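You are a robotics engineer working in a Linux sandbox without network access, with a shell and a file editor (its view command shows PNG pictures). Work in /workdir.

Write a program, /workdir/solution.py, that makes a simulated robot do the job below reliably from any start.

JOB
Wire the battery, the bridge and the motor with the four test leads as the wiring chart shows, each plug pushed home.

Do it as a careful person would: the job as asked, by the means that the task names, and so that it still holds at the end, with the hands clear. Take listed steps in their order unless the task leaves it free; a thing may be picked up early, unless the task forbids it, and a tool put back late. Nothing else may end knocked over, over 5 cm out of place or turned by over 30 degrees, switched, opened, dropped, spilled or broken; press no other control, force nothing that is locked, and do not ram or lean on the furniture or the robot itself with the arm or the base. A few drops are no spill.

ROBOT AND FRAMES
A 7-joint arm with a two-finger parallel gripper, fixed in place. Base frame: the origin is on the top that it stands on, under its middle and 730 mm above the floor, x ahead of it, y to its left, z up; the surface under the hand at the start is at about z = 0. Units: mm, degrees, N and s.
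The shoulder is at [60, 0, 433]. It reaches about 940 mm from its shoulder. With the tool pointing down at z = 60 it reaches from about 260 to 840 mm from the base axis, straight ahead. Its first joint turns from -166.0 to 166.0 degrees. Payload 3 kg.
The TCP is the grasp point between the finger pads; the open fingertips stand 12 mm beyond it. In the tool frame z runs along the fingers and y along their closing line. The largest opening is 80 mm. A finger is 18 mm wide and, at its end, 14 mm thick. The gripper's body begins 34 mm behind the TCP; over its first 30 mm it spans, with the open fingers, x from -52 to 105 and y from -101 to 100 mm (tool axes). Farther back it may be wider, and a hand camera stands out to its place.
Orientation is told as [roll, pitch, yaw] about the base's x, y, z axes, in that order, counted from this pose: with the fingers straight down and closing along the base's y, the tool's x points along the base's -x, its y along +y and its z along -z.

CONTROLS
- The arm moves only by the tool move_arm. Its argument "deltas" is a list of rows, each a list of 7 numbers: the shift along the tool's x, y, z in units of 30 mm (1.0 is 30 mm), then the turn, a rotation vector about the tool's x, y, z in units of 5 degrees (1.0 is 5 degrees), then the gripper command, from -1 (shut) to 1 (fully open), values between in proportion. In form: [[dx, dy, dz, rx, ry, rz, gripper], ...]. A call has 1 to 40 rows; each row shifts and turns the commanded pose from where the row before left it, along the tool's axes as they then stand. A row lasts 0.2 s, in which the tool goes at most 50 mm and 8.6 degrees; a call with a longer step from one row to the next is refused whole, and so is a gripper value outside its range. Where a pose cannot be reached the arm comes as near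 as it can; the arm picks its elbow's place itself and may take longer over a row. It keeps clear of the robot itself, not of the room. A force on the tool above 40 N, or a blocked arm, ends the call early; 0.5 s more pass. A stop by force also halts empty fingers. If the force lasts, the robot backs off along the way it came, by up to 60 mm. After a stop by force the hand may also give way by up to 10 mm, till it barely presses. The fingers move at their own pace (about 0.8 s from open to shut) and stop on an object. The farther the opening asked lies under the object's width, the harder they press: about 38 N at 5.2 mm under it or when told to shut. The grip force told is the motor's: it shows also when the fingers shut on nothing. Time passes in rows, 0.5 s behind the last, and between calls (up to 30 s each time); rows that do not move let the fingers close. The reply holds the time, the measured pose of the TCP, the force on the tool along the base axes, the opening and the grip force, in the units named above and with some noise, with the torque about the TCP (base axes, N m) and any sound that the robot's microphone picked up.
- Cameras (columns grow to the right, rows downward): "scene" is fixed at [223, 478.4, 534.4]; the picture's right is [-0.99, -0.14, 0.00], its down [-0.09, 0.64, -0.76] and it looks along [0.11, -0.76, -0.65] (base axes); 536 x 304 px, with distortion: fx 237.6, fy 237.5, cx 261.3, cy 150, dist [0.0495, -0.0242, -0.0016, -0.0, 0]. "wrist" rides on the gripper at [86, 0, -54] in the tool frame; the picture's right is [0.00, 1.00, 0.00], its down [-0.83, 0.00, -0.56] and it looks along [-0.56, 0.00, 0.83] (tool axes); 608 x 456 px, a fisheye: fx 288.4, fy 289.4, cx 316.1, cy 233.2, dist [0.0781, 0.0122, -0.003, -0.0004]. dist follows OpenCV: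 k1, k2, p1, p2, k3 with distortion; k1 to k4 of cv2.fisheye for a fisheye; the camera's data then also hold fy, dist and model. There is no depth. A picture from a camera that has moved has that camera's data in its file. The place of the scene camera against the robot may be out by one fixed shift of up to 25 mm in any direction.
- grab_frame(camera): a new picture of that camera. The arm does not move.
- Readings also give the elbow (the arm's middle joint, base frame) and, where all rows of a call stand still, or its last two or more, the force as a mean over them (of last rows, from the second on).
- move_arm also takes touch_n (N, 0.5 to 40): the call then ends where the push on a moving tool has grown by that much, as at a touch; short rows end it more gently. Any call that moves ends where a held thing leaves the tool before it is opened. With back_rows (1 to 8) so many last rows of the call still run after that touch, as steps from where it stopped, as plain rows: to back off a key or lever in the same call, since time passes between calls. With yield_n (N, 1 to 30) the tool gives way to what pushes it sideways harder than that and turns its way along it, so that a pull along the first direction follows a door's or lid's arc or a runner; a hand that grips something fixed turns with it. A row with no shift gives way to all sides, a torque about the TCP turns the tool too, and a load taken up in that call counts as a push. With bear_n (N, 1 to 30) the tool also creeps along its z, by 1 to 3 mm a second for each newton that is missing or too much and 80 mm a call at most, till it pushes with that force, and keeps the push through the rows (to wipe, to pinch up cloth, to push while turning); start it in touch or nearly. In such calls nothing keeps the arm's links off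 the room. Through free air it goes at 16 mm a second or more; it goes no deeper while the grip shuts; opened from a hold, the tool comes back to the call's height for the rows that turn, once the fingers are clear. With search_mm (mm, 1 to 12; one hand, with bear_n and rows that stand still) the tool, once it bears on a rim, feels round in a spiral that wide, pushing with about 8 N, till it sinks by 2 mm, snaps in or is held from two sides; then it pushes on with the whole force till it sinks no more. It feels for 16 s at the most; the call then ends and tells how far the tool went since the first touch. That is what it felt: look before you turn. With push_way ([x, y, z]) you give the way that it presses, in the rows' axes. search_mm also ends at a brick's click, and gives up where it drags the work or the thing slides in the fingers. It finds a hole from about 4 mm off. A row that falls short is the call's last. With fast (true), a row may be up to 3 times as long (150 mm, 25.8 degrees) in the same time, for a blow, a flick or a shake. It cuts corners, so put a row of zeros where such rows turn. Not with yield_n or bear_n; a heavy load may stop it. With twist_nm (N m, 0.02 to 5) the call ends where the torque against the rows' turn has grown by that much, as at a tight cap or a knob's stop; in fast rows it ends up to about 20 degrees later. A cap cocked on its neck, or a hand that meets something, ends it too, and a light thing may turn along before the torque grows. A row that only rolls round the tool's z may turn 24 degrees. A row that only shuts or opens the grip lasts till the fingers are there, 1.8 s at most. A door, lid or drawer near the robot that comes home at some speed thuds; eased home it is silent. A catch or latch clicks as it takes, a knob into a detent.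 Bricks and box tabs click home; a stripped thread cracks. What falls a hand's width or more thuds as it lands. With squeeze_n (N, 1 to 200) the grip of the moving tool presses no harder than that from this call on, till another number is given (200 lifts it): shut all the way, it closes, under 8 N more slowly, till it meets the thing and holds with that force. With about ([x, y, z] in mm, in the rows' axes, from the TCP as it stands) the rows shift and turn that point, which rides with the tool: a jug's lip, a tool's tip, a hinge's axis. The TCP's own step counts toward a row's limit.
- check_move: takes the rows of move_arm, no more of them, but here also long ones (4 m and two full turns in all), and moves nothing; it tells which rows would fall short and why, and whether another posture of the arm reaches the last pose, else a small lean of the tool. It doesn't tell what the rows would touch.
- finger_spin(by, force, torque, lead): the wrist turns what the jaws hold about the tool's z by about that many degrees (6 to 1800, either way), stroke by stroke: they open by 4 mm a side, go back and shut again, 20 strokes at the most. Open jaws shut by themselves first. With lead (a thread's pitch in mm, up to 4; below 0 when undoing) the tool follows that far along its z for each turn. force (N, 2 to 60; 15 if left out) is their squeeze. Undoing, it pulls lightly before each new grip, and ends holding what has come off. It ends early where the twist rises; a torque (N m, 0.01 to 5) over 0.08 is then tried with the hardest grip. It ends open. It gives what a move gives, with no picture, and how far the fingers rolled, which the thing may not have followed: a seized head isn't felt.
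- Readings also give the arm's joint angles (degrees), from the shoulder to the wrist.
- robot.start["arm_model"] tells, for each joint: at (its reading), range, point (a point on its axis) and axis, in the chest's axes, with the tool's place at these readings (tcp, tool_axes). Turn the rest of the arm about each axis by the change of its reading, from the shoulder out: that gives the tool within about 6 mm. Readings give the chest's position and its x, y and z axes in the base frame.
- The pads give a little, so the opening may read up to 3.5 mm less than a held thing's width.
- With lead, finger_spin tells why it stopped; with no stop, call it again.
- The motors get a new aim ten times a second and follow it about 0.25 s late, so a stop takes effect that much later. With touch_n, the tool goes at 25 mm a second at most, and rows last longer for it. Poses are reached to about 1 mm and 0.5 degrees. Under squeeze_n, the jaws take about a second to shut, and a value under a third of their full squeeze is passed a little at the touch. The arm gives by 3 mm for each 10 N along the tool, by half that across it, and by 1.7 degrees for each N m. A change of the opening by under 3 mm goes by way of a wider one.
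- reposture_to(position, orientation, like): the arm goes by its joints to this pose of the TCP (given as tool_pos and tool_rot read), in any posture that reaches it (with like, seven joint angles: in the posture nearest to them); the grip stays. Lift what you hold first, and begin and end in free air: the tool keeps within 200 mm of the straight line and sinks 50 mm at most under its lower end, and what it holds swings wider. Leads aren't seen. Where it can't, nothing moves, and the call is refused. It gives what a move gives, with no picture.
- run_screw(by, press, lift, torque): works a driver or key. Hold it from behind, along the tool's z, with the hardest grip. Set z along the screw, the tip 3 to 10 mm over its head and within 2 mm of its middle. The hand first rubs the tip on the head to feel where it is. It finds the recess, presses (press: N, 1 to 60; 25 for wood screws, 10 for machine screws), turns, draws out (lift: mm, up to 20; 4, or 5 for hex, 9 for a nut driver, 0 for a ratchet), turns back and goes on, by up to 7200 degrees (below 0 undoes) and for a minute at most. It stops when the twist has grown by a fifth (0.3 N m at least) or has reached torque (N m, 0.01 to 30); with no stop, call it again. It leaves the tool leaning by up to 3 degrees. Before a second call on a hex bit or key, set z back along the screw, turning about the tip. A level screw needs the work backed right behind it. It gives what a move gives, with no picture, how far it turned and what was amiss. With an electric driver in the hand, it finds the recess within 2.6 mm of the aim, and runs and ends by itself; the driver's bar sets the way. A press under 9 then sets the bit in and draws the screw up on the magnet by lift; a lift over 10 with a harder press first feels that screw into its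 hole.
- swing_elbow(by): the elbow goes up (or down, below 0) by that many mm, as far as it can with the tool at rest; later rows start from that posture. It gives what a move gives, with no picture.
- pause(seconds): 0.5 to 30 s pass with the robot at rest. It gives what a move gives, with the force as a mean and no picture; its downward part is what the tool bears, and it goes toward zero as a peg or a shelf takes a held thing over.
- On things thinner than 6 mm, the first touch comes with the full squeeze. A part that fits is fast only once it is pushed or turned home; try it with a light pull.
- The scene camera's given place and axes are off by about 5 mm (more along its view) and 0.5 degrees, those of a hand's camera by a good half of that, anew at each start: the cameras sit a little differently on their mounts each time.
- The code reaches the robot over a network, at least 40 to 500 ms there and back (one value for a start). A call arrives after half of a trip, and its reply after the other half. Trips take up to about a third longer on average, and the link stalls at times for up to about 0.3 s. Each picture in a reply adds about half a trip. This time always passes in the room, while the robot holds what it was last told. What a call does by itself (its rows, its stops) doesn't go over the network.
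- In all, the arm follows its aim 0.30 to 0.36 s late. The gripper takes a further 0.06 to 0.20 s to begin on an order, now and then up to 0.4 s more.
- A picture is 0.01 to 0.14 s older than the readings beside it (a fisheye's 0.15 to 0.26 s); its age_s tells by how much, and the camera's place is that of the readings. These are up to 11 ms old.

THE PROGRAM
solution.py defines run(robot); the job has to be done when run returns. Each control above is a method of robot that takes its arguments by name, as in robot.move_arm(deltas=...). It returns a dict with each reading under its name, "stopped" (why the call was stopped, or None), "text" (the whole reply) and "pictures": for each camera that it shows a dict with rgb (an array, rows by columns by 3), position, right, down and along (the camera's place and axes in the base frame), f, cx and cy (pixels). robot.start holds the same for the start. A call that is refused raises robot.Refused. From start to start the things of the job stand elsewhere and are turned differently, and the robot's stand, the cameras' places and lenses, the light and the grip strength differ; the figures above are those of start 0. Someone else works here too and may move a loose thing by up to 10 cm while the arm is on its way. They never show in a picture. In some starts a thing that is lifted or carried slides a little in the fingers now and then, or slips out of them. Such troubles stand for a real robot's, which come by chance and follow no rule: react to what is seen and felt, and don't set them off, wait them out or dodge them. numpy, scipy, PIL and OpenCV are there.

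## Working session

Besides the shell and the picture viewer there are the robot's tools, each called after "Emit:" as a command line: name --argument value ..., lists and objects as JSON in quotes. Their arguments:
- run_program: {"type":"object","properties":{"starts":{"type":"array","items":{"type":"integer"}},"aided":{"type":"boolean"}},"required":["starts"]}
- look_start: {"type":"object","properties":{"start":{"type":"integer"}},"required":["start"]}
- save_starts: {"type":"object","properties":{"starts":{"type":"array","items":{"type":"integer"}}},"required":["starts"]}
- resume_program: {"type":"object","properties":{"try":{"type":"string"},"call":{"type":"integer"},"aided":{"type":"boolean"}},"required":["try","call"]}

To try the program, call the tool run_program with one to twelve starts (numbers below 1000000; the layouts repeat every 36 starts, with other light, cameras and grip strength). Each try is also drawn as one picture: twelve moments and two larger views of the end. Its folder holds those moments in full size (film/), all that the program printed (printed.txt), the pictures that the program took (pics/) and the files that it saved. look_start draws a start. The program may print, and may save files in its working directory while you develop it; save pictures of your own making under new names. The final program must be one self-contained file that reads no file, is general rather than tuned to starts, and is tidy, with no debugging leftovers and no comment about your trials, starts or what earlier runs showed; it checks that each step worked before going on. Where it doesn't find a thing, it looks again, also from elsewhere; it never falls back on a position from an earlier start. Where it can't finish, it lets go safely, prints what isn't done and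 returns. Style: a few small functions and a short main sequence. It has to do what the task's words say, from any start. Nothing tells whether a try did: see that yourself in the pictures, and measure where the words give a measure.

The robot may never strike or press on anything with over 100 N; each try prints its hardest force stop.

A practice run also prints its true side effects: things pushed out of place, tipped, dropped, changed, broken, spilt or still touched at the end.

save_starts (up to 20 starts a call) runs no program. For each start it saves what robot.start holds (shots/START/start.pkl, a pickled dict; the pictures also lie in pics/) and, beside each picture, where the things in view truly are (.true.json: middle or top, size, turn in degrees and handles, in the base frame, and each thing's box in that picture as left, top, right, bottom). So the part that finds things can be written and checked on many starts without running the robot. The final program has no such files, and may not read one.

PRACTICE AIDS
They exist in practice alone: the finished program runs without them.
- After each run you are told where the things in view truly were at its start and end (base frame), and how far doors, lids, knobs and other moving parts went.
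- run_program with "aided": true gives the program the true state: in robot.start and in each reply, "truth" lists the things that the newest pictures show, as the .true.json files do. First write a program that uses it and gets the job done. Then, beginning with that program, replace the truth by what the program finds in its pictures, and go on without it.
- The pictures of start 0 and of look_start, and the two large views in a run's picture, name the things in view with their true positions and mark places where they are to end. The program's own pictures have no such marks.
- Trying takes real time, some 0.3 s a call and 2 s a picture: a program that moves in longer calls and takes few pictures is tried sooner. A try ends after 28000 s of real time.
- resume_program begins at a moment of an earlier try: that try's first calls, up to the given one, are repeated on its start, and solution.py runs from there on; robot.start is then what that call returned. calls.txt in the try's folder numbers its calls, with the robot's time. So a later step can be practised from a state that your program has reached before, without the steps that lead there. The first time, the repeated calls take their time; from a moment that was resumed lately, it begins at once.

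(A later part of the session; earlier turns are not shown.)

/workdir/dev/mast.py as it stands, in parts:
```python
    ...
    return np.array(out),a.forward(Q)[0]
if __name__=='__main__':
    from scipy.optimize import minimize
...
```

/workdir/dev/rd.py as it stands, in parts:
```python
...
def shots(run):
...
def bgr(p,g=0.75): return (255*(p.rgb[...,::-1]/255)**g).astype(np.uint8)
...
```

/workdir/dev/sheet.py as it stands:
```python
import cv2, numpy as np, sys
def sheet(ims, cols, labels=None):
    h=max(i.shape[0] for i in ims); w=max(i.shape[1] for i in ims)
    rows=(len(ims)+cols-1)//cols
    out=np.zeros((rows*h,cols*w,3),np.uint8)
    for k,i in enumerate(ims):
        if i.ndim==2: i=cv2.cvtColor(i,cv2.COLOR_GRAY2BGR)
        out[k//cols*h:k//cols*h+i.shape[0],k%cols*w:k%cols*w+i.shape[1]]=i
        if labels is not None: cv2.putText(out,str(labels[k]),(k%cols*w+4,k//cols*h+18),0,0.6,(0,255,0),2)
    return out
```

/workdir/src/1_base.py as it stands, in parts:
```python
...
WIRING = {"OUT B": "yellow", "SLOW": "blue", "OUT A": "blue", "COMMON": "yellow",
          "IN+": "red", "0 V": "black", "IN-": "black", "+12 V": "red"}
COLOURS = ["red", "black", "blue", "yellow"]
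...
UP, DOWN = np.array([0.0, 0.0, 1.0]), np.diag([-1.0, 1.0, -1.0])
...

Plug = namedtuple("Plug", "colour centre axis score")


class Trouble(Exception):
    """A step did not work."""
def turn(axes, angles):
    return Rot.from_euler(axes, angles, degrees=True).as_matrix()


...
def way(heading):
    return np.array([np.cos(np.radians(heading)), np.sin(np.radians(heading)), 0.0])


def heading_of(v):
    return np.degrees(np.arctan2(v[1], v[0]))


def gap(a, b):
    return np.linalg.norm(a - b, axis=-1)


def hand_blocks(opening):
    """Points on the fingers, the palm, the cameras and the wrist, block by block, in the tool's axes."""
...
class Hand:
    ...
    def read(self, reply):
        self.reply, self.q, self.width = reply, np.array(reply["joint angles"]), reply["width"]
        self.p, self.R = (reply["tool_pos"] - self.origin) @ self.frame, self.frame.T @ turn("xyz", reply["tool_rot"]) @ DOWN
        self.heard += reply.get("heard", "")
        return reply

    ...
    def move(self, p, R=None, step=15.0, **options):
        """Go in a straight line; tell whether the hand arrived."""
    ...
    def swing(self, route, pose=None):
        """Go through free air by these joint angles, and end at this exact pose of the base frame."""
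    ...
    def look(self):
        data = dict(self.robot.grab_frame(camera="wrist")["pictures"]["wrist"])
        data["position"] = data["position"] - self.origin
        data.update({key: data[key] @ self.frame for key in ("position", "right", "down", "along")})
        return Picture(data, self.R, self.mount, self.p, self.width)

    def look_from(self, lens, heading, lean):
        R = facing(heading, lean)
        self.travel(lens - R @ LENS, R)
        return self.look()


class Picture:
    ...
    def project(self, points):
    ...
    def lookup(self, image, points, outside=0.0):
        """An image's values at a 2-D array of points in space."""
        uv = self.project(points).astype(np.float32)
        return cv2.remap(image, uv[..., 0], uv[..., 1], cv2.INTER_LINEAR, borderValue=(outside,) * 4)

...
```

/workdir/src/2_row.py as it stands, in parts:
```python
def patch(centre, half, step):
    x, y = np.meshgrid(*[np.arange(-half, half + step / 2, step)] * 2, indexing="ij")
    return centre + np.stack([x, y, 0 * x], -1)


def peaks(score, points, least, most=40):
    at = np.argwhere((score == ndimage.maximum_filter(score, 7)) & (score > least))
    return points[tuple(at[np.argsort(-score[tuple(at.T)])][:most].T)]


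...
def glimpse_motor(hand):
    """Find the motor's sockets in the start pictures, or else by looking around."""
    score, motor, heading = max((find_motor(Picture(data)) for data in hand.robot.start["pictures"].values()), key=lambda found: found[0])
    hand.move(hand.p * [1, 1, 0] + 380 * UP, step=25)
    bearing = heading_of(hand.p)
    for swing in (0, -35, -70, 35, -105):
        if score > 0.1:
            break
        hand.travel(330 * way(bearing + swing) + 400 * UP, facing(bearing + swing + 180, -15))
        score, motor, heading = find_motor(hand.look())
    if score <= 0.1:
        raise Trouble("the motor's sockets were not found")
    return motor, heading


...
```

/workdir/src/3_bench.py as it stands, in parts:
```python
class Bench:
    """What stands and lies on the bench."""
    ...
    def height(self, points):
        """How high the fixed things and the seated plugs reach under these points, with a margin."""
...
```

```bash
cd /workdir/src; python - <<'EOF'
s=open('2_row.py').read()
s=s.replace('''    hand.move(hand.p * [1, 1, 0] + 380 * UP, step=25)
''','''    hand.move(hand.p * [1, 1, 0] + 380 * UP, step=25)
    if hand.reply["elbow"][0] < -100:
        hand.swing(np.array(OVER_THE_MAST))
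''')
open('2_row.py','w').write(s)
s=open('1_base.py').read()
s=s.replace('''
Plug = namedtuple''','''# Joint angles that bring an arm which reaches round the back of the robot's mast over its top.
OVER_THE_MAST = [[35, -45, 70, 100, 42, 95, 100], [46, -43, 62, 95, 42, 55, 100], [66, -49, 48, 90, 38, 45, 95],
                 [85, -55, 35, 85, 35, 40, 90], [80, -40, -10, 65, 5, 45, 20], [70, -28, -15, 95, 0, 58, 10], [60, -15, -20, 125, 0, 70, 0]]

Plug = namedtuple''')
open('1_base.py','w').write(s)
EOF
cat > 4_see.py <<'EOF'
def hand_mask(picture):
    """The pixels that show the hand itself or the lens's dark corners."""
    mask = (cv2.blur(picture.rgb.max(-1), (5, 5)) < 1).astype(np.uint8)
    for block in hand_blocks(picture.opening)[:7]:
        uv = picture.project(picture.tcp + block @ picture.tool.T)
        if np.ptp(block[:, 1]) < 100:
            cv2.fillConvexPoly(mask, cv2.convexHull(uv.astype(np.int32)), 1)
        else:
            edge = uv[(block[:, 0] == block[:, 0].max()) & (block[:, 2] == block[:, 2].max())]
            cv2.fillPoly(mask, [np.r_[edge, [[2000, 2000], [-2000, 2000]]].astype(np.int32)], 1)
    return cv2.dilate(mask, np.ones((5, 5), np.uint8)) > 0


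def tint(picture, distance):
    """Add to the picture how much each pixel looks like each lead's plastic, and where the hand hides the view."""
    log = np.log(picture.rgb + 12)
    r, g, b = np.moveaxis(cv2.GaussianBlur(log, (0, 0), 0.7) - np.median(log[20:280:4, 100:500:4], (0, 1)), -1, 0)
    size = int(28 * picture.data["f"] / distance) | 1
    dark = cv2.morphologyEx((r + g + b) / 3, cv2.MORPH_BLACKHAT, cv2.getStructuringElement(cv2.MORPH_ELLIPSE, (size, size)))
    red, blue, yellow = (r - g - 0.6 * np.abs(g - b)) / 0.5, (b - r) / 0.45, (g - b - 0.6 * np.abs(r - g)) / 0.45
    black = dark / 0.55 - 1.5 * np.maximum(np.maximum(red, blue), yellow).clip(0)
    picture.hidden = hand_mask(picture).astype(np.float32)
    picture.tints = {colour: (1.25 * value - 0.25).clip(0, 1).astype(np.float32) * (1 - picture.hidden)
                     for colour, value in zip(COLOURS, (red, black, blue, yellow))}
    picture.leads = np.max(list(picture.tints.values()), 0)
    return picture


def likeness(views, colour, centres, axes):
    """How well plugs with these middles and axes would explain the views; 1 is a perfect match."""
    s, t = (v.ravel() for v in np.meshgrid(np.arange(-31.0, 28, 2), np.arange(-12.0, 12.1, 1.5)))
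    shape = np.maximum(np.minimum(6.5 - np.abs(t), 15.5 - np.abs(s)), np.where(s < 0, np.where(s > -25, 3.3, 2) - np.abs(t), -9))
    weight = np.tanh(shape / 1.5) * np.exp(-shape.clip(None, 0) ** 2 / 50)
    weight = np.where(weight > 0, weight / weight.clip(0).sum(), -weight / weight.clip(None, 0).sum())
    scores = []
    for view in views:
        across = np.cross(axes, centres - view.position)
        across /= np.linalg.norm(across, axis=-1, keepdims=True)
        points = centres[:, None] + s[:, None] * axes[:, None] + t[:, None] * across[:, None]
        scores.append((view.lookup(view.tints[colour], points) + 0.6 * view.lookup(view.hidden, points, 1) * (weight > 0)) @ weight)
    return np.mean(scores, 0)


def fit_plug(views, colour, centres, axes, spread):
    """Refine the best of these guesses; spread is how far to search along x, y, z and in the axis's x, y, z."""
    random = np.random.default_rng(0)
    for shrink in (1, 1, 0.6, 0.6, 0.35, 0.35, 0.2, 0.1, 0):
        axes = axes / np.linalg.norm(axes, axis=1, keepdims=True)
        score = likeness(views, colour, centres, axes)
        best = (score - 0.04 * np.abs(axes[:, 2]) * (spread[5] > 0)).argmax()
        plug = Plug(colour, centres[best], axes[best], score[best])
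        steps = random.normal(size=(50, 6)) * (random.random((50, 6)) < 0.6) * spread * shrink
        steps[0] = 0
        centres, axes = np.maximum(plug.centre + steps[:, :3], [-np.inf, -np.inf, min(6, plug.centre[2])]), plug.axis + steps[:, 3:]
    return plug


def find_plugs(bench, middle):
    """The loose plugs that both views show, each where the colours of both agree on a thick body."""
    grid = np.array([patch(np.array([middle, -170, z]), 330, 2)[:, 40:-45] for z in range(6, 67, 10)])
    hidden = [np.array([view.lookup(view.hidden, level, 1) for level in grid]) for view in bench.views]
    free = (grid[..., 2] > bench.height(grid) - 20) & (np.minimum(*hidden) < 0.5) & ((np.maximum(*hidden) < 0.5) | (grid[..., 2] < 10))
    ways = np.array([way(heading) + rise * UP for heading in range(0, 360, 15) for rise in (0, -0.6, 0.6)] + [-UP + [0.1, 0, 0]])
    plugs = []
    for colour in COLOURS:
        both = np.min([np.array([view.lookup(view.tints[colour], level) for level in grid]) + gaps for view, gaps in zip(bench.views, hidden)], 0)
        thick = ndimage.gaussian_filter(both, (0, 2, 2)) * free
        found = []
        for point in peaks(thick, grid, 0.4, 8):
            guesses = ways if point[2] > 10 else ways[:-1:3]
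            plug = fit_plug(bench.views, colour, np.tile(point, (len(guesses), 1)), guesses, [3, 3, 3, 0.15, 0.15, 0.15])
            found.append(max(plug, fit_plug(bench.views, colour, plug.centre[None], -plug.axis[None], [2, 2, 1, 0.1, 0.1, 0.1]), key=lambda p: p.score))
        taken = [socket + rise * UP for socket in bench.sockets.values() for rise in (0, 15)]
        room = 2 - sum(WIRING[name] == colour for name in bench.seated)
        for plug in sorted(found, key=lambda p: -p.score):
            if plug.score > 0.45 and room > 0 and gap(np.array(taken), plug.centre).min() > 11:
                plugs.append(plug)
                taken.append(plug.centre)
                room -= 1
    return plugs


def survey(hand, bench, middle):
    """Look at the bench around this x from two sides."""
    lenses = sorted([((middle - 90, -270, 340), 8), ((middle + 90, -140, 340), 28)], key=lambda view: abs(view[0][0] - hand.p[0]))
    bench.views = [tint(hand.look_from(np.array(lens), -90, lean), 340) for lens, lean in lenses]
    bench.plugs = find_plugs(bench, middle)


def look_closely(hand, plug):
    """The plug's place as a picture from close by shows it."""
    picture = hand.look()
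    return refit(tint(picture, gap(picture.position, plug.centre)), plug)


def refit(picture, plug):
    centres = np.repeat(patch(plug.centre, 16, 4).reshape(-1, 3), 24, 0)
    axes = np.tile([turn("z", angle) @ plug.axis for angle in range(0, 360, 15)], (len(centres) // 24, 1))
    seen = fit_plug([picture], plug.colour, centres, axes, [2, 2, 0, 0.1, 0.1, 0])
    if seen.score < 0.5:
        raise Trouble(f"the {plug.colour} plug is not where it was")
    return seen


EOF
cd ../dev; cat > tp.py <<'EOF'
from rd import *
import time
np.set_printoptions(suppress=True,linewidth=200,precision=1)
def surveys(run):
    P=shots(run)
    for a,b in zip(P,P[1:]):
        if 'sockets' in b.k:
            S=b.k['sockets']; bench=Bench(S,-b.k['origin']@b.k['frame']); bench.seated=b.k['seated']
            bench.views=[tint(a,340),tint(b,340)]
            yield bench,(a.position[0]+b.position[0])/2
def draw(v,plugs):
    im=bgr(v).copy()
    for p in plugs:
        u=v.project(np.array([p.centre,p.centre+p.axis*40])); cv2.line(im,tuple(u[0].round().astype(int).tolist()),tuple(u[1].round().astype(int).tolist()),(0,255,0),1); cv2.putText(im,f'{p.colour[:3]}{p.score:.2f}',tuple((u[0]+5).astype(int).tolist()),0,.35,(255,255,255))
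    return im
def tintim(v):
    t=v.tints; return (255*(t['red'][...,None]*[0,0,1]+t['blue'][...,None]*[1,.3,0]+t['yellow'][...,None]*[0,1,1]+t['black'][...,None]*[1,1,1]+v.hidden[...,None]*.3).clip(0,1)).astype(np.uint8)
def compare(bench,plugs,mid,quiet=False):
    T=[]
    for v in bench.views:
        for t in v.true:
            if all(gap(t.centre,o.centre)>3 for o in T): T.append(t)
    out=[]; used=set()
    for t in T:
        if t.score<20 and abs(t.centre[2]-54)<4: continue
        c=[p for p in plugs if p.colour==t.colour and gap(p.centre,t.centre)<15]
        if not c:
            if abs(t.centre[0]-mid)<250: out.append(f'MISS {t.colour} {t.centre} tilt{t.score}')
            continue
        p=min(c,key=lambda p:gap(p.centre,t.centre)); used.add(id(p)); d=(heading_of(p.axis)-heading_of(t.axis)+180)%360-180
        e=p.centre-t.centre-(4*t.axis if abs(d)>90 else 0); e=turn('z',-heading_of(p.axis))@e; dd=(d+90)%180-90
        if not quiet or abs(t.centre[0]-mid)<250 and (np.abs(e).max()>3 or abs(dd)>8 or p.score<.6): out.append(f'{t.colour[:3]} {t.centre.round()} {p.score:.2f} e{e} d{d:.0f} tilt{np.degrees(np.arcsin(p.axis[2])):.0f}/{90-t.score}')
    out+=[f'FALSE {p.colour} {p.centre} {p.score:.2f}' for p in plugs if id(p) not in used]
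    return out
if __name__=='__main__':
    ims=[]
    for run in sys.argv[1:]:
        for k,(bench,mid) in enumerate(surveys(run)):
            if k not in (0,2,4,9): continue
            t=time.time(); plugs=find_plugs(bench,mid); print(run,bench.views[0].i,round(time.time()-t,1),*compare(bench,plugs,mid),sep='\n   ')
            if k in(2,9): ims+=[draw(bench.views[0],plugs),tintim(bench.views[0]),tintim(bench.views[1])]
    cv2.imwrite('a.png',sheet(ims,3))
EOF
python tp.py 009_start0 009_start19 | awk '{printf "%s%s", $0, (/^009/||/^   [0-9]/)?" ":"\n"}' | head -70
```

```text
009_start0    14    8.2    red [ 107. -238.    6.] 0.92 e[-0.9 -0.8  1.1] d-1 tilt-0/0
   red [ 125. -201.    6.] 0.92 e[-0.8  0.3  1.9] d-1 tilt-0/0
   bla [ 241. -170.    6.] 0.88 e[-1.4  0.3  0. ] d1 tilt0/0
   bla [ 248. -129.    6.] 0.90 e[-0.4  0.5  0. ] d1 tilt-0/0
   blu [ 366. -212.    6.] 0.92 e[-0.1  0.3  1.1] d-0 tilt2/0
   blu [ 377. -172.    6.] 0.93 e[ 0.5 -0.3  0.7] d-0 tilt1/0
   yel [ 369. -121.    6.] 0.92 e[0.4 0.3 0.2] d-1 tilt1/0
   yel [383. -82.   6.] 0.91 e[ 0.6 -0.3  0.2] d-0 tilt1/0
009_start0    70    9.2    red [ 107. -238.    6.] 0.91 e[-1.1 -1.4  1.9] d-2 tilt-0/0
   red [ 125. -201.    6.] 0.91 e[-0.6 -0.4  2. ] d-1 tilt-1/0
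   bla [ 241. -170.    6.] 0.88 e[-1.3 -0.3  0. ] d1 tilt-2/0
   bla [ 248. -129.    6.] 0.90 e[-0.5 -0.2  0. ] d1 tilt-2/0
   blu [ 369. -160.    6.] 0.92 e[ 0.9 -1.1  0.3] d179 tilt0/0
   yel [374. -20.   6.] 0.80 e[-2.1  2.7  3.7] d2 tilt10/0
009_start0    116    9.8    red [ 107. -238.    6.] 0.91 e[-0.9 -0.6  2. ] d-2 tilt-0/0
   red [ 125. -201.    6.] 0.91 e[-0.9  0.1  2. ] d-2 tilt-1/0
   bla [ 241. -170.    6.] 0.88 e[-1.  -0.1  0.5] d0 tilt-1/0
   bla [ 248. -129.    6.] 0.91 e[-0.8  0.2  0. ] d0 tilt0/0
   blu [ 306. -220.    8.] 0.92 e[-2.1  1.3  1.4] d90 tilt0/7
   yel [374. -20.   6.] 0.79 e[-4.   2.5  5.8] d2 tilt13/0
009_start0    149    9.1    red [ 107. -238.    6.] 0.92 e[0.4 0.1 2.7] d-1 tilt-0/0
   red [ 125. -201.    6.] 0.92 e[0.5 0.7 3.1] d-1 tilt-2/0
   bla [ 241. -170.    6.] 0.88 e[-0.6  0.3  0.2] d1 tilt-2/0
   bla [ 248. -129.    6.] 0.91 e[-0.2  0.3  0.1] d1 tilt-3/0
   blu [ 298. -221.    8.] 0.92 e[-2.6 -1.9  3.1] d89 tilt-1/7
   yel [374. -19.   6.] 0.79 e[-3.9  2.1  6.1] d3 tilt9/0
009_start19    17    9.0    red [ 252. -224.    6.] 0.93 e[ 0.  -0.3  2.3] d-1 tilt0/0
   red [ 257. -183.    6.] 0.93 e[0.2 0.4 2.1] d-1 tilt-0/0
   bla [ 173. -131.    6.] 0.91 e[ 0.2 -0.5  0.3] d1 tilt-5/0
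   bla [176. -90.   6.] 0.91 e[0.2 0.5 0.1] d2 tilt-6/0
   blu [ 344. -252.    6.] 0.94 e[-0.7 -0.3  2.3] d0 tilt1/0
   blu [ 331. -211.    6.] 0.93 e[-0.6  0.6  3.2] d0 tilt0/1
   yel [ 269. -122.    6.] 0.92 e[-0.2 -0.4  2.3] d0 tilt3/0
   yel [289. -85.   6.] 0.91 e[-0.9  0.1  2.9] d1 tilt4/0
009_start19    76    9.2    red [ 252. -224.    6.] 0.93 e[-0.1 -0.4  3. ] d0 tilt-0/0
   red [ 257. -183.    6.] 0.93 e[ 0.4 -0.1  2.3] d-1 tilt-0/0
   bla [ 173. -131.    6.] 0.91 e[-0.6 -0.4  0. ] d2 tilt-5/0
   bla [176. -90.   6.] 0.90 e[-0.4  0.2  0.4] d1 tilt-4/0
   blu [ 328. -185.    6.] 0.93 e[-0.8 -0.4  0. ] d-180 tilt2/0
   yel [258. -44.   6.] 0.91 e[-0.6  0.9  3.1] d1 tilt4/-1
009_start19    119    8.5    red [ 252. -224.    6.] 0.93 e[-0.8 -0.3  1.3] d-1 tilt0/0
   red [ 257. -183.    6.] 0.93 e[0.  0.5 1.5] d-0 tilt0/0
   bla [ 173. -131.    6.] 0.90 e[-0.6 -0.   0. ] d1 tilt-4/0
   bla [176. -90.   6.] 0.91 e[-0.5  1.   0.3] d1 tilt-4/0
   blu [ 335. -204.    6.] 0.87 e[ 0.5 -0.2  0.4] d-179 tilt1/0
   yel [258. -44.   6.] 0.90 e[-0.  -0.2  2.1] d0 tilt2/-1
009_start19    186    7.9    red [ 252. -224.    6.] 0.93 e[ 0.3 -0.4  3.3] d-1 tilt0/0
   red [ 257. -183.    6.] 0.94 e[0.5 0.5 3. ] d-0 tilt-0/0
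   bla [ 173. -131.    6.] 0.90 e[-0.  -0.1  0.1] d2 tilt-6/0
   bla [176. -90.   6.] 0.91 e[0.9 0.  2. ] d0 tilt-1/0
   blu [ 430. -211.    6.] 0.77 e[ 0.8 -0.2  2.4] d-179 tilt0/0
   yel [258. -44.   6.] 0.90 e[-0.6  0.4  2.7] d-0 tilt1/-1
```

View /workdir/dev/a.png

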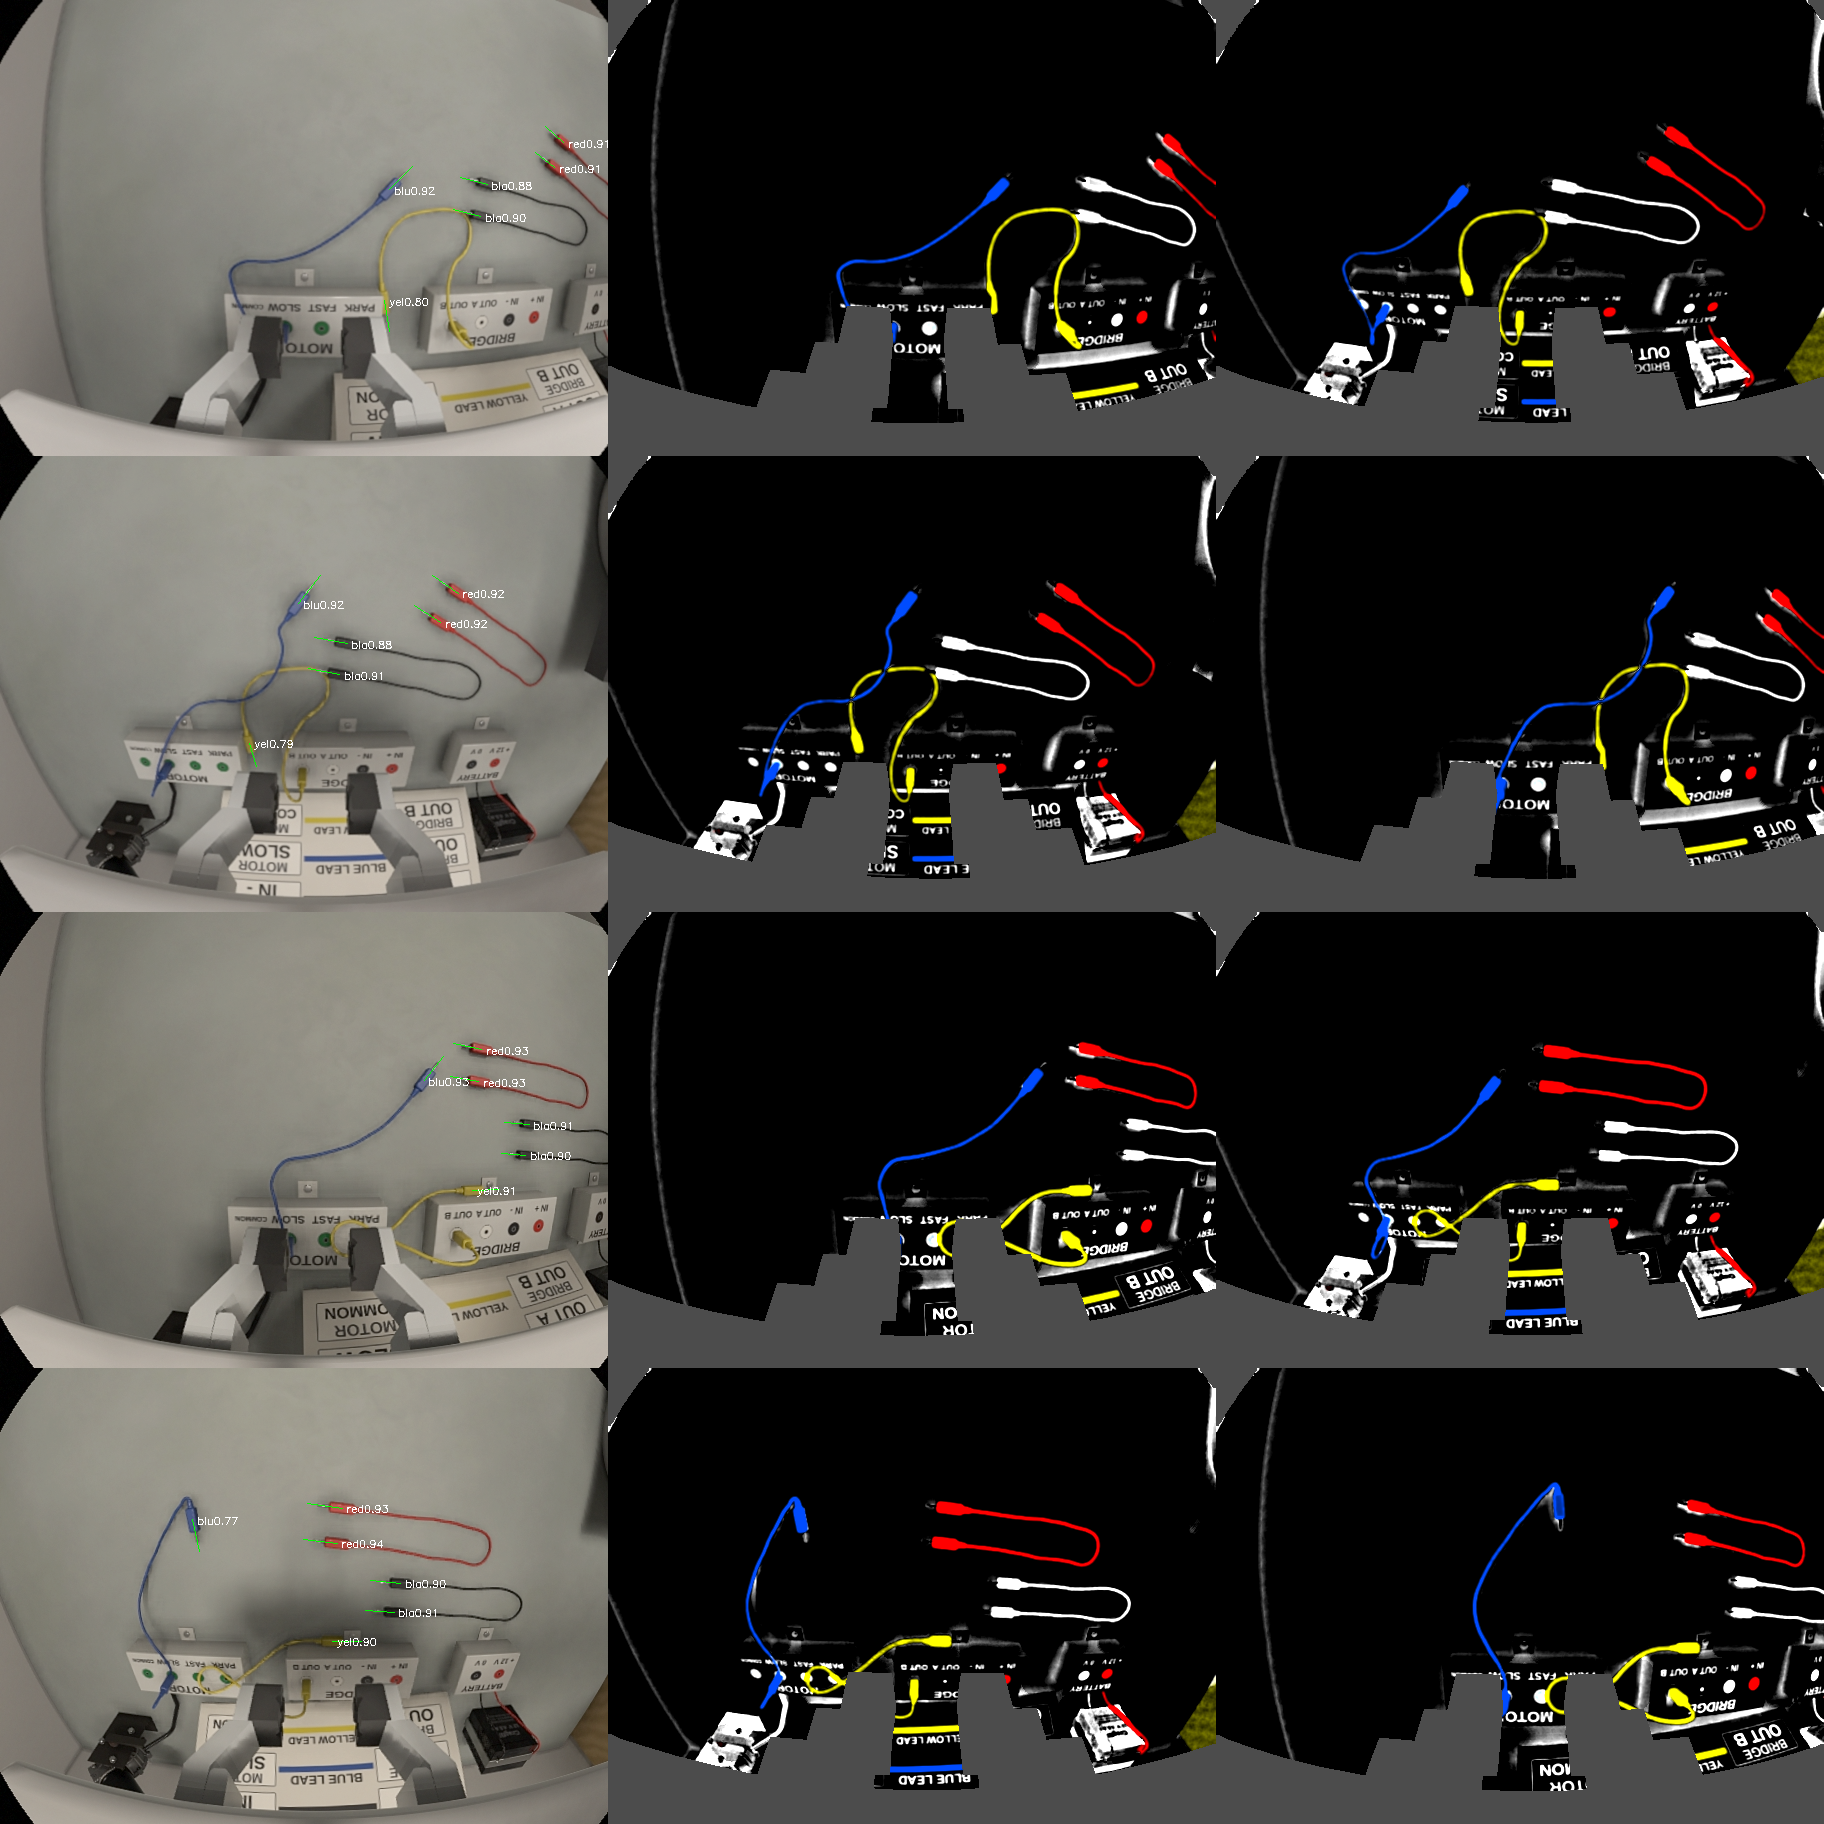

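```bash
cd /workdir; ls; ls src dev; wc -l src/*.py; cat src/1_base.py
```

```text
dev
pics
runs
shots
solution.py
src
start0
dev:
a.png
b.png
base.py
cam.py
core.py
e1.py
e2.py
kin.py
m2.py
mast.py
rd.py
s0.png
s1.png
s2.png
sheet.py
sock.py
t1.py
tp.py
w0.png
w1.png
wrap.py

src:
1_base.py
2_row.py
3_bench.py
4_see.py
5_act.py
stub.py
x1.py
  233 src/1_base.py
  124 src/2_row.py
   36 src/3_bench.py
  104 src/4_see.py
  179 src/5_act.py
   33 src/stub.py
   11 src/x1.py
  720 total
"""Wire the battery, the bridge and the motor with the four test leads.

The hand camera finds the row of sockets and is calibrated on it. From then on poses are in the bench's frame:
x runs along the row from the battery's +12 V, y points to the chart. A lying plug is gripped with the hand
leaning 45 degrees one way; with the hand leaning 45 degrees the other way its pin points down.
"""
from collections import namedtuple
from itertools import product

import cv2
import numpy as np
from scipy import ndimage
from scipy.optimize import least_squares
from scipy.spatial.transform import Rotation as Rot

SOCKETS = ["+12 V", "0 V", "IN+", "IN-", "OUT A", "OUT B", "PARK", "FAST", "SLOW", "COMMON"]
# The chart's connections, in an order in which no finished lead spans a socket that is still to be filled.
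WIRING = {"OUT B": "yellow", "SLOW": "blue", "OUT A": "blue", "COMMON": "yellow",
          "IN+": "red", "0 V": "black", "IN-": "black", "+12 V": "red"}
COLOURS = ["red", "black", "blue", "yellow"]
PITCH, TOP, LEAD_REACH = 42.0, 40.0, 260.0
UP, DOWN = np.array([0.0, 0.0, 1.0]), np.diag([-1.0, 1.0, -1.0])
LENS, SIGHT = np.array([86.0, 0.0, -54.0]), np.array([-0.56, 0.0, 0.83])
# Joint angles that bring an arm which reaches round the back of the robot's mast over its top.
OVER_THE_MAST = [[35, -45, 70, 100, 42, 95, 100], [46, -43, 62, 95, 42, 55, 100], [66, -49, 48, 90, 38, 45, 95],
                 [85, -55, 35, 85, 35, 40, 90], [80, -40, -10, 65, 5, 45, 20], [70, -28, -15, 95, 0, 58, 10], [60, -15, -20, 125, 0, 70, 0]]

Plug = namedtuple("Plug", "colour centre axis score")


class Trouble(Exception):
    """A step did not work."""


def turn(axes, angles):
    return Rot.from_euler(axes, angles, degrees=True).as_matrix()


def facing(heading, lean=0.0):
    """Tool axes: the camera's side points along heading, and a positive lean raises it."""
    return turn("z", heading + 180) @ DOWN @ turn("y", lean)


def way(heading):
    return np.array([np.cos(np.radians(heading)), np.sin(np.radians(heading)), 0.0])


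def heading_of(v):
    return np.degrees(np.arctan2(v[1], v[0]))


def gap(a, b):
    return np.linalg.norm(a - b, axis=-1)


def hand_blocks(opening):
    """Points on the fingers, the palm, the cameras and the wrist, block by block, in the tool's axes."""
    y = opening / 2
    fingers = [(-9, 9, s * (y + inner), s * (y + outer), z0, z1) for s in (-1, 1)
               for inner, outer, z0, z1 in ((0, 14, -4, 12), (0, 22, -16, -4), (5, 34, -34, -16))]
    blocks = []
    for block in fingers + [(-24, 24, -101, 101, -100, -34), (-52, -30, -17, 17, -79, -44), (75, 105, -14, 14, -75, -49),
                            (-48, 48, -48, 48, -200, -100), (-110, 110, -110, 110, -330, -200)]:
        ends = np.reshape(block, (3, 2))
        grid = np.stack(np.meshgrid(*[np.linspace(a, b, 2 + int(abs(b - a) / (8 - ends[2, 1] / 8))) for a, b in ends]), -1)
        blocks.append(grid[(grid[..., None] == ends).any((-1, -2))])
    return blocks


class Arm:
    """The arm's kinematics, in the base frame."""

    def __init__(self, start):
        model, chest = start["arm_model"], np.array(start["chest axes"]).T
        self.zero, (self.low, self.high) = np.array(model["at"]), np.array(model["range"]).T
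        self.points = np.array(model["point"]) @ chest.T + start["chest position"]
        self.axes = np.array(model["axis"]) @ chest.T
        self.tcp = chest @ model["tcp"] + start["chest position"]
        self.tool = chest @ np.array(model["tool_axes"]).T

    def forward(self, q):
        R, t, points, axes = np.eye(3)[None], np.zeros((1, 3)), [], []
        for j in range(7):
            points.append(np.broadcast_to(R @ self.points[j] + t, (len(q), 3)))
            R = R @ Rot.from_rotvec(np.outer(q[:, j] - self.zero[j], self.axes[j]), degrees=True).as_matrix()
            axes.append(R @ self.axes[j])
            t = points[j] - R @ self.points[j]
        return R @ self.tcp + t, R @ self.tool, np.stack(points, 1), np.stack(axes, 1)

    def solve(self, p, R, q):
        for _ in range(20):
            tcp, tool, points, axes = self.forward(q)
            miss = np.c_[(p - tcp) / 300, Rot.from_matrix(R @ tool.transpose(0, 2, 1)).as_rotvec()]
            J = np.concatenate([np.cross(axes, tcp[:, None] - points) / 300, axes], 2)
            dq = (J @ np.linalg.solve(J.transpose(0, 2, 1) @ J + 1e-3 * np.eye(6), miss[..., None]))[..., 0]
            dq /= np.maximum(1, np.abs(dq).max(1, keepdims=True) / 0.5)
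            q = np.clip(q + np.degrees(dq), self.low + 2, self.high - 2)
        return q, np.linalg.norm(miss, axis=1) < 0.003

    def posture(self, p, R):
        """The most relaxed joint angles for a pose, and their strain."""
        bearing = heading_of(p - self.points[0])
        seeds = [[bearing - q3, 30, q3, 120, q5, 30, q7] for q3, q5, q7 in product((-40, -20, 0, 20, 40), (-70, 0, 70), (-160, -50, 60))]
        q, good = self.solve(p, R, np.array(seeds))
        tight = np.clip(1 - np.minimum(q - self.low, self.high - q) / 30, 0, 1)
        strain = (q[:, 2] / 45) ** 2 + (q[:, 4] / 120) ** 2 + 3 * (tight ** 2).sum(1) + 50 * (q[:, 1] < -40)
        strain[~good] = np.inf
        return q[strain.argmin()], strain.min()

    def route(self, q0, q1, splits=3):
        """Joint angles on the way to q1 that keep the tool near the straight line."""
        q = np.linspace(q0, q1, 9)
        tcp, tool, _, _ = self.forward(q)
        line = np.linspace(tcp[0], tcp[-1], 9)
        if splits == 0 or (gap(tcp, line).max() < 35 and np.abs(q1 - q0)[:6].max() < 70):
            return [q1]
        middle = self.solve(line[4], tool[4], q[4:5])[0][0]
        return self.route(q0, middle, splits - 1) + self.route(middle, q1, splits - 1)


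class Hand:
    """The gripper and its camera, with poses in a frame of choice."""

    def __init__(self, robot):
        self.robot, self.arm = robot, Arm(robot.start)
        self.origin, self.frame = np.zeros(3), np.eye(3)
        self.opening, self.mount, self.heard = 80.0, np.zeros(6), ""
        self.reframe(self.origin, 0, robot.start)

    def reframe(self, origin, heading, reply=None):
        self.origin, self.frame = origin * [1, 1, 0], turn("z", heading)
        self.read(reply or self.reply)
        self.aim = self.p, self.R

    def read(self, reply):
        self.reply, self.q, self.width = reply, np.array(reply["joint angles"]), reply["width"]
        self.p, self.R = (reply["tool_pos"] - self.origin) @ self.frame, self.frame.T @ turn("xyz", reply["tool_rot"]) @ DOWN
        self.heard += reply.get("heard", "")
        return reply

    def posture(self, p, R):
        return self.arm.posture(self.frame @ p + self.origin, self.frame @ R)

    def send(self, rows, **options):
        """Run rows; tell whether they ran to their end."""
        stopped = self.read(self.robot.move_arm(deltas=np.array(rows).tolist(), **options))["stopped"]
        if stopped or gap(self.p, self.aim[0]) > 3:
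            self.aim = self.p, self.R
            return False
        return True

    def move(self, p, R=None, step=15.0, **options):
        """Go in a straight line; tell whether the hand arrived."""
        p0, R0 = self.aim
        spin = Rot.from_matrix(np.eye(3) if R is None else R0.T @ R).as_rotvec(degrees=True)
        n = int(np.ceil(max(gap(p, p0) / step, np.linalg.norm(spin) / 6, 1)))
        poses = [(p0 + (p - p0) * k / n, R0 @ Rot.from_rotvec(spin * k / n, degrees=True).as_matrix()) for k in range(n + 1)]
        rows = [[*(axes.T @ (p - p0) / n / 30), *(spin / n / 5), self.opening / 40 - 1] for _, axes in poses[:-1]]
        for k in range(0, n, 40):
            self.aim = poses[min(k + 40, n)]
            if not self.send(rows[k:k + 40], **options):
                return False
        return True

    def grip(self, opening):
        self.opening = opening
        self.send([[0, 0, 0, 0, 0, 0, opening / 40 - 1]] * 2)

    def swing(self, route, pose=None):
        """Go through free air by these joint angles, and end at this exact pose of the base frame."""
        tcps, tools, _, _ = self.arm.forward(route)
        tcps[-1], tools[-1] = pose or (tcps[-1], tools[-1])
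        for like, tcp, tool in zip(route, tcps, tools):
            angles = Rot.from_matrix(tool @ DOWN).as_euler("xyz", degrees=True)
            try:
                if self.read(self.robot.reposture_to(position=tcp.tolist(), orientation=angles.tolist(), like=like.tolist()))["stopped"]:
                    break
            except self.robot.Refused:
                continue
        self.aim = self.p, self.R

    def travel(self, p, R):
        """Go through free air to a pose, in a relaxed posture."""
        q, strain = self.posture(p, R)
        if strain < np.inf:
            self.swing(np.array(self.arm.route(self.q, q)), (self.frame @ p + self.origin, self.frame @ R))
        if gap(self.p, p) > 3 or np.abs(self.R - R).max() > 0.05:
            raise Trouble("the arm did not get to its place")
        self.aim = p, R

    def look(self):
        data = dict(self.robot.grab_frame(camera="wrist")["pictures"]["wrist"])
        data["position"] = data["position"] - self.origin
        data.update({key: data[key] @ self.frame for key in ("position", "right", "down", "along")})
        return Picture(data, self.R, self.mount, self.p, self.width)

    def look_from(self, lens, heading, lean):
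        R = facing(heading, lean)
        self.travel(lens - R @ LENS, R)
        return self.look()


class Picture:
    def __init__(self, data, tool=np.eye(3), mount=np.zeros(6), tcp=None, opening=None):
        self.data, self.tool, self.tcp, self.opening = data, tool, tcp, opening
        self.rgb = data["rgb"].astype(np.float32)
        self.remount(mount)

    def remount(self, mount):
        data = self.data
        self.position = data["position"] + self.tool @ mount[:3]
        self.axes = Rot.from_rotvec(mount[3:], degrees=True).as_matrix() @ np.array([data["right"], data["down"], data["along"]])
        return self

    def project(self, points):
        data, v = self.data, (points - self.position) @ self.axes.T
        k, r = data["dist"], np.hypot(v[..., 0], v[..., 1]) + 1e-9
        t = np.minimum(np.arctan2(r, v[..., 2]), 1.2)
        if data["model"] == "fisheye":
            bent = t * np.polyval([k[3], k[2], k[1], k[0], 1], t * t)
        else:
            bent = np.tan(t) * np.polyval([k[1], k[0], 1], np.minimum(np.tan(t) ** 2, 2))
        return v[..., :2] * (bent / r)[..., None] * [data["f"], data["fy"]] + [data["cx"], data["cy"]]

    def lookup(self, image, points, outside=0.0):
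        """An image's values at a 2-D array of points in space."""
        uv = self.project(points).astype(np.float32)
        return cv2.remap(image, uv[..., 0], uv[..., 1], cv2.INTER_LINEAR, borderValue=(outside,) * 4)

    def sample(self, points):
        return np.log(self.lookup(self.rgb, points) + 12)
```

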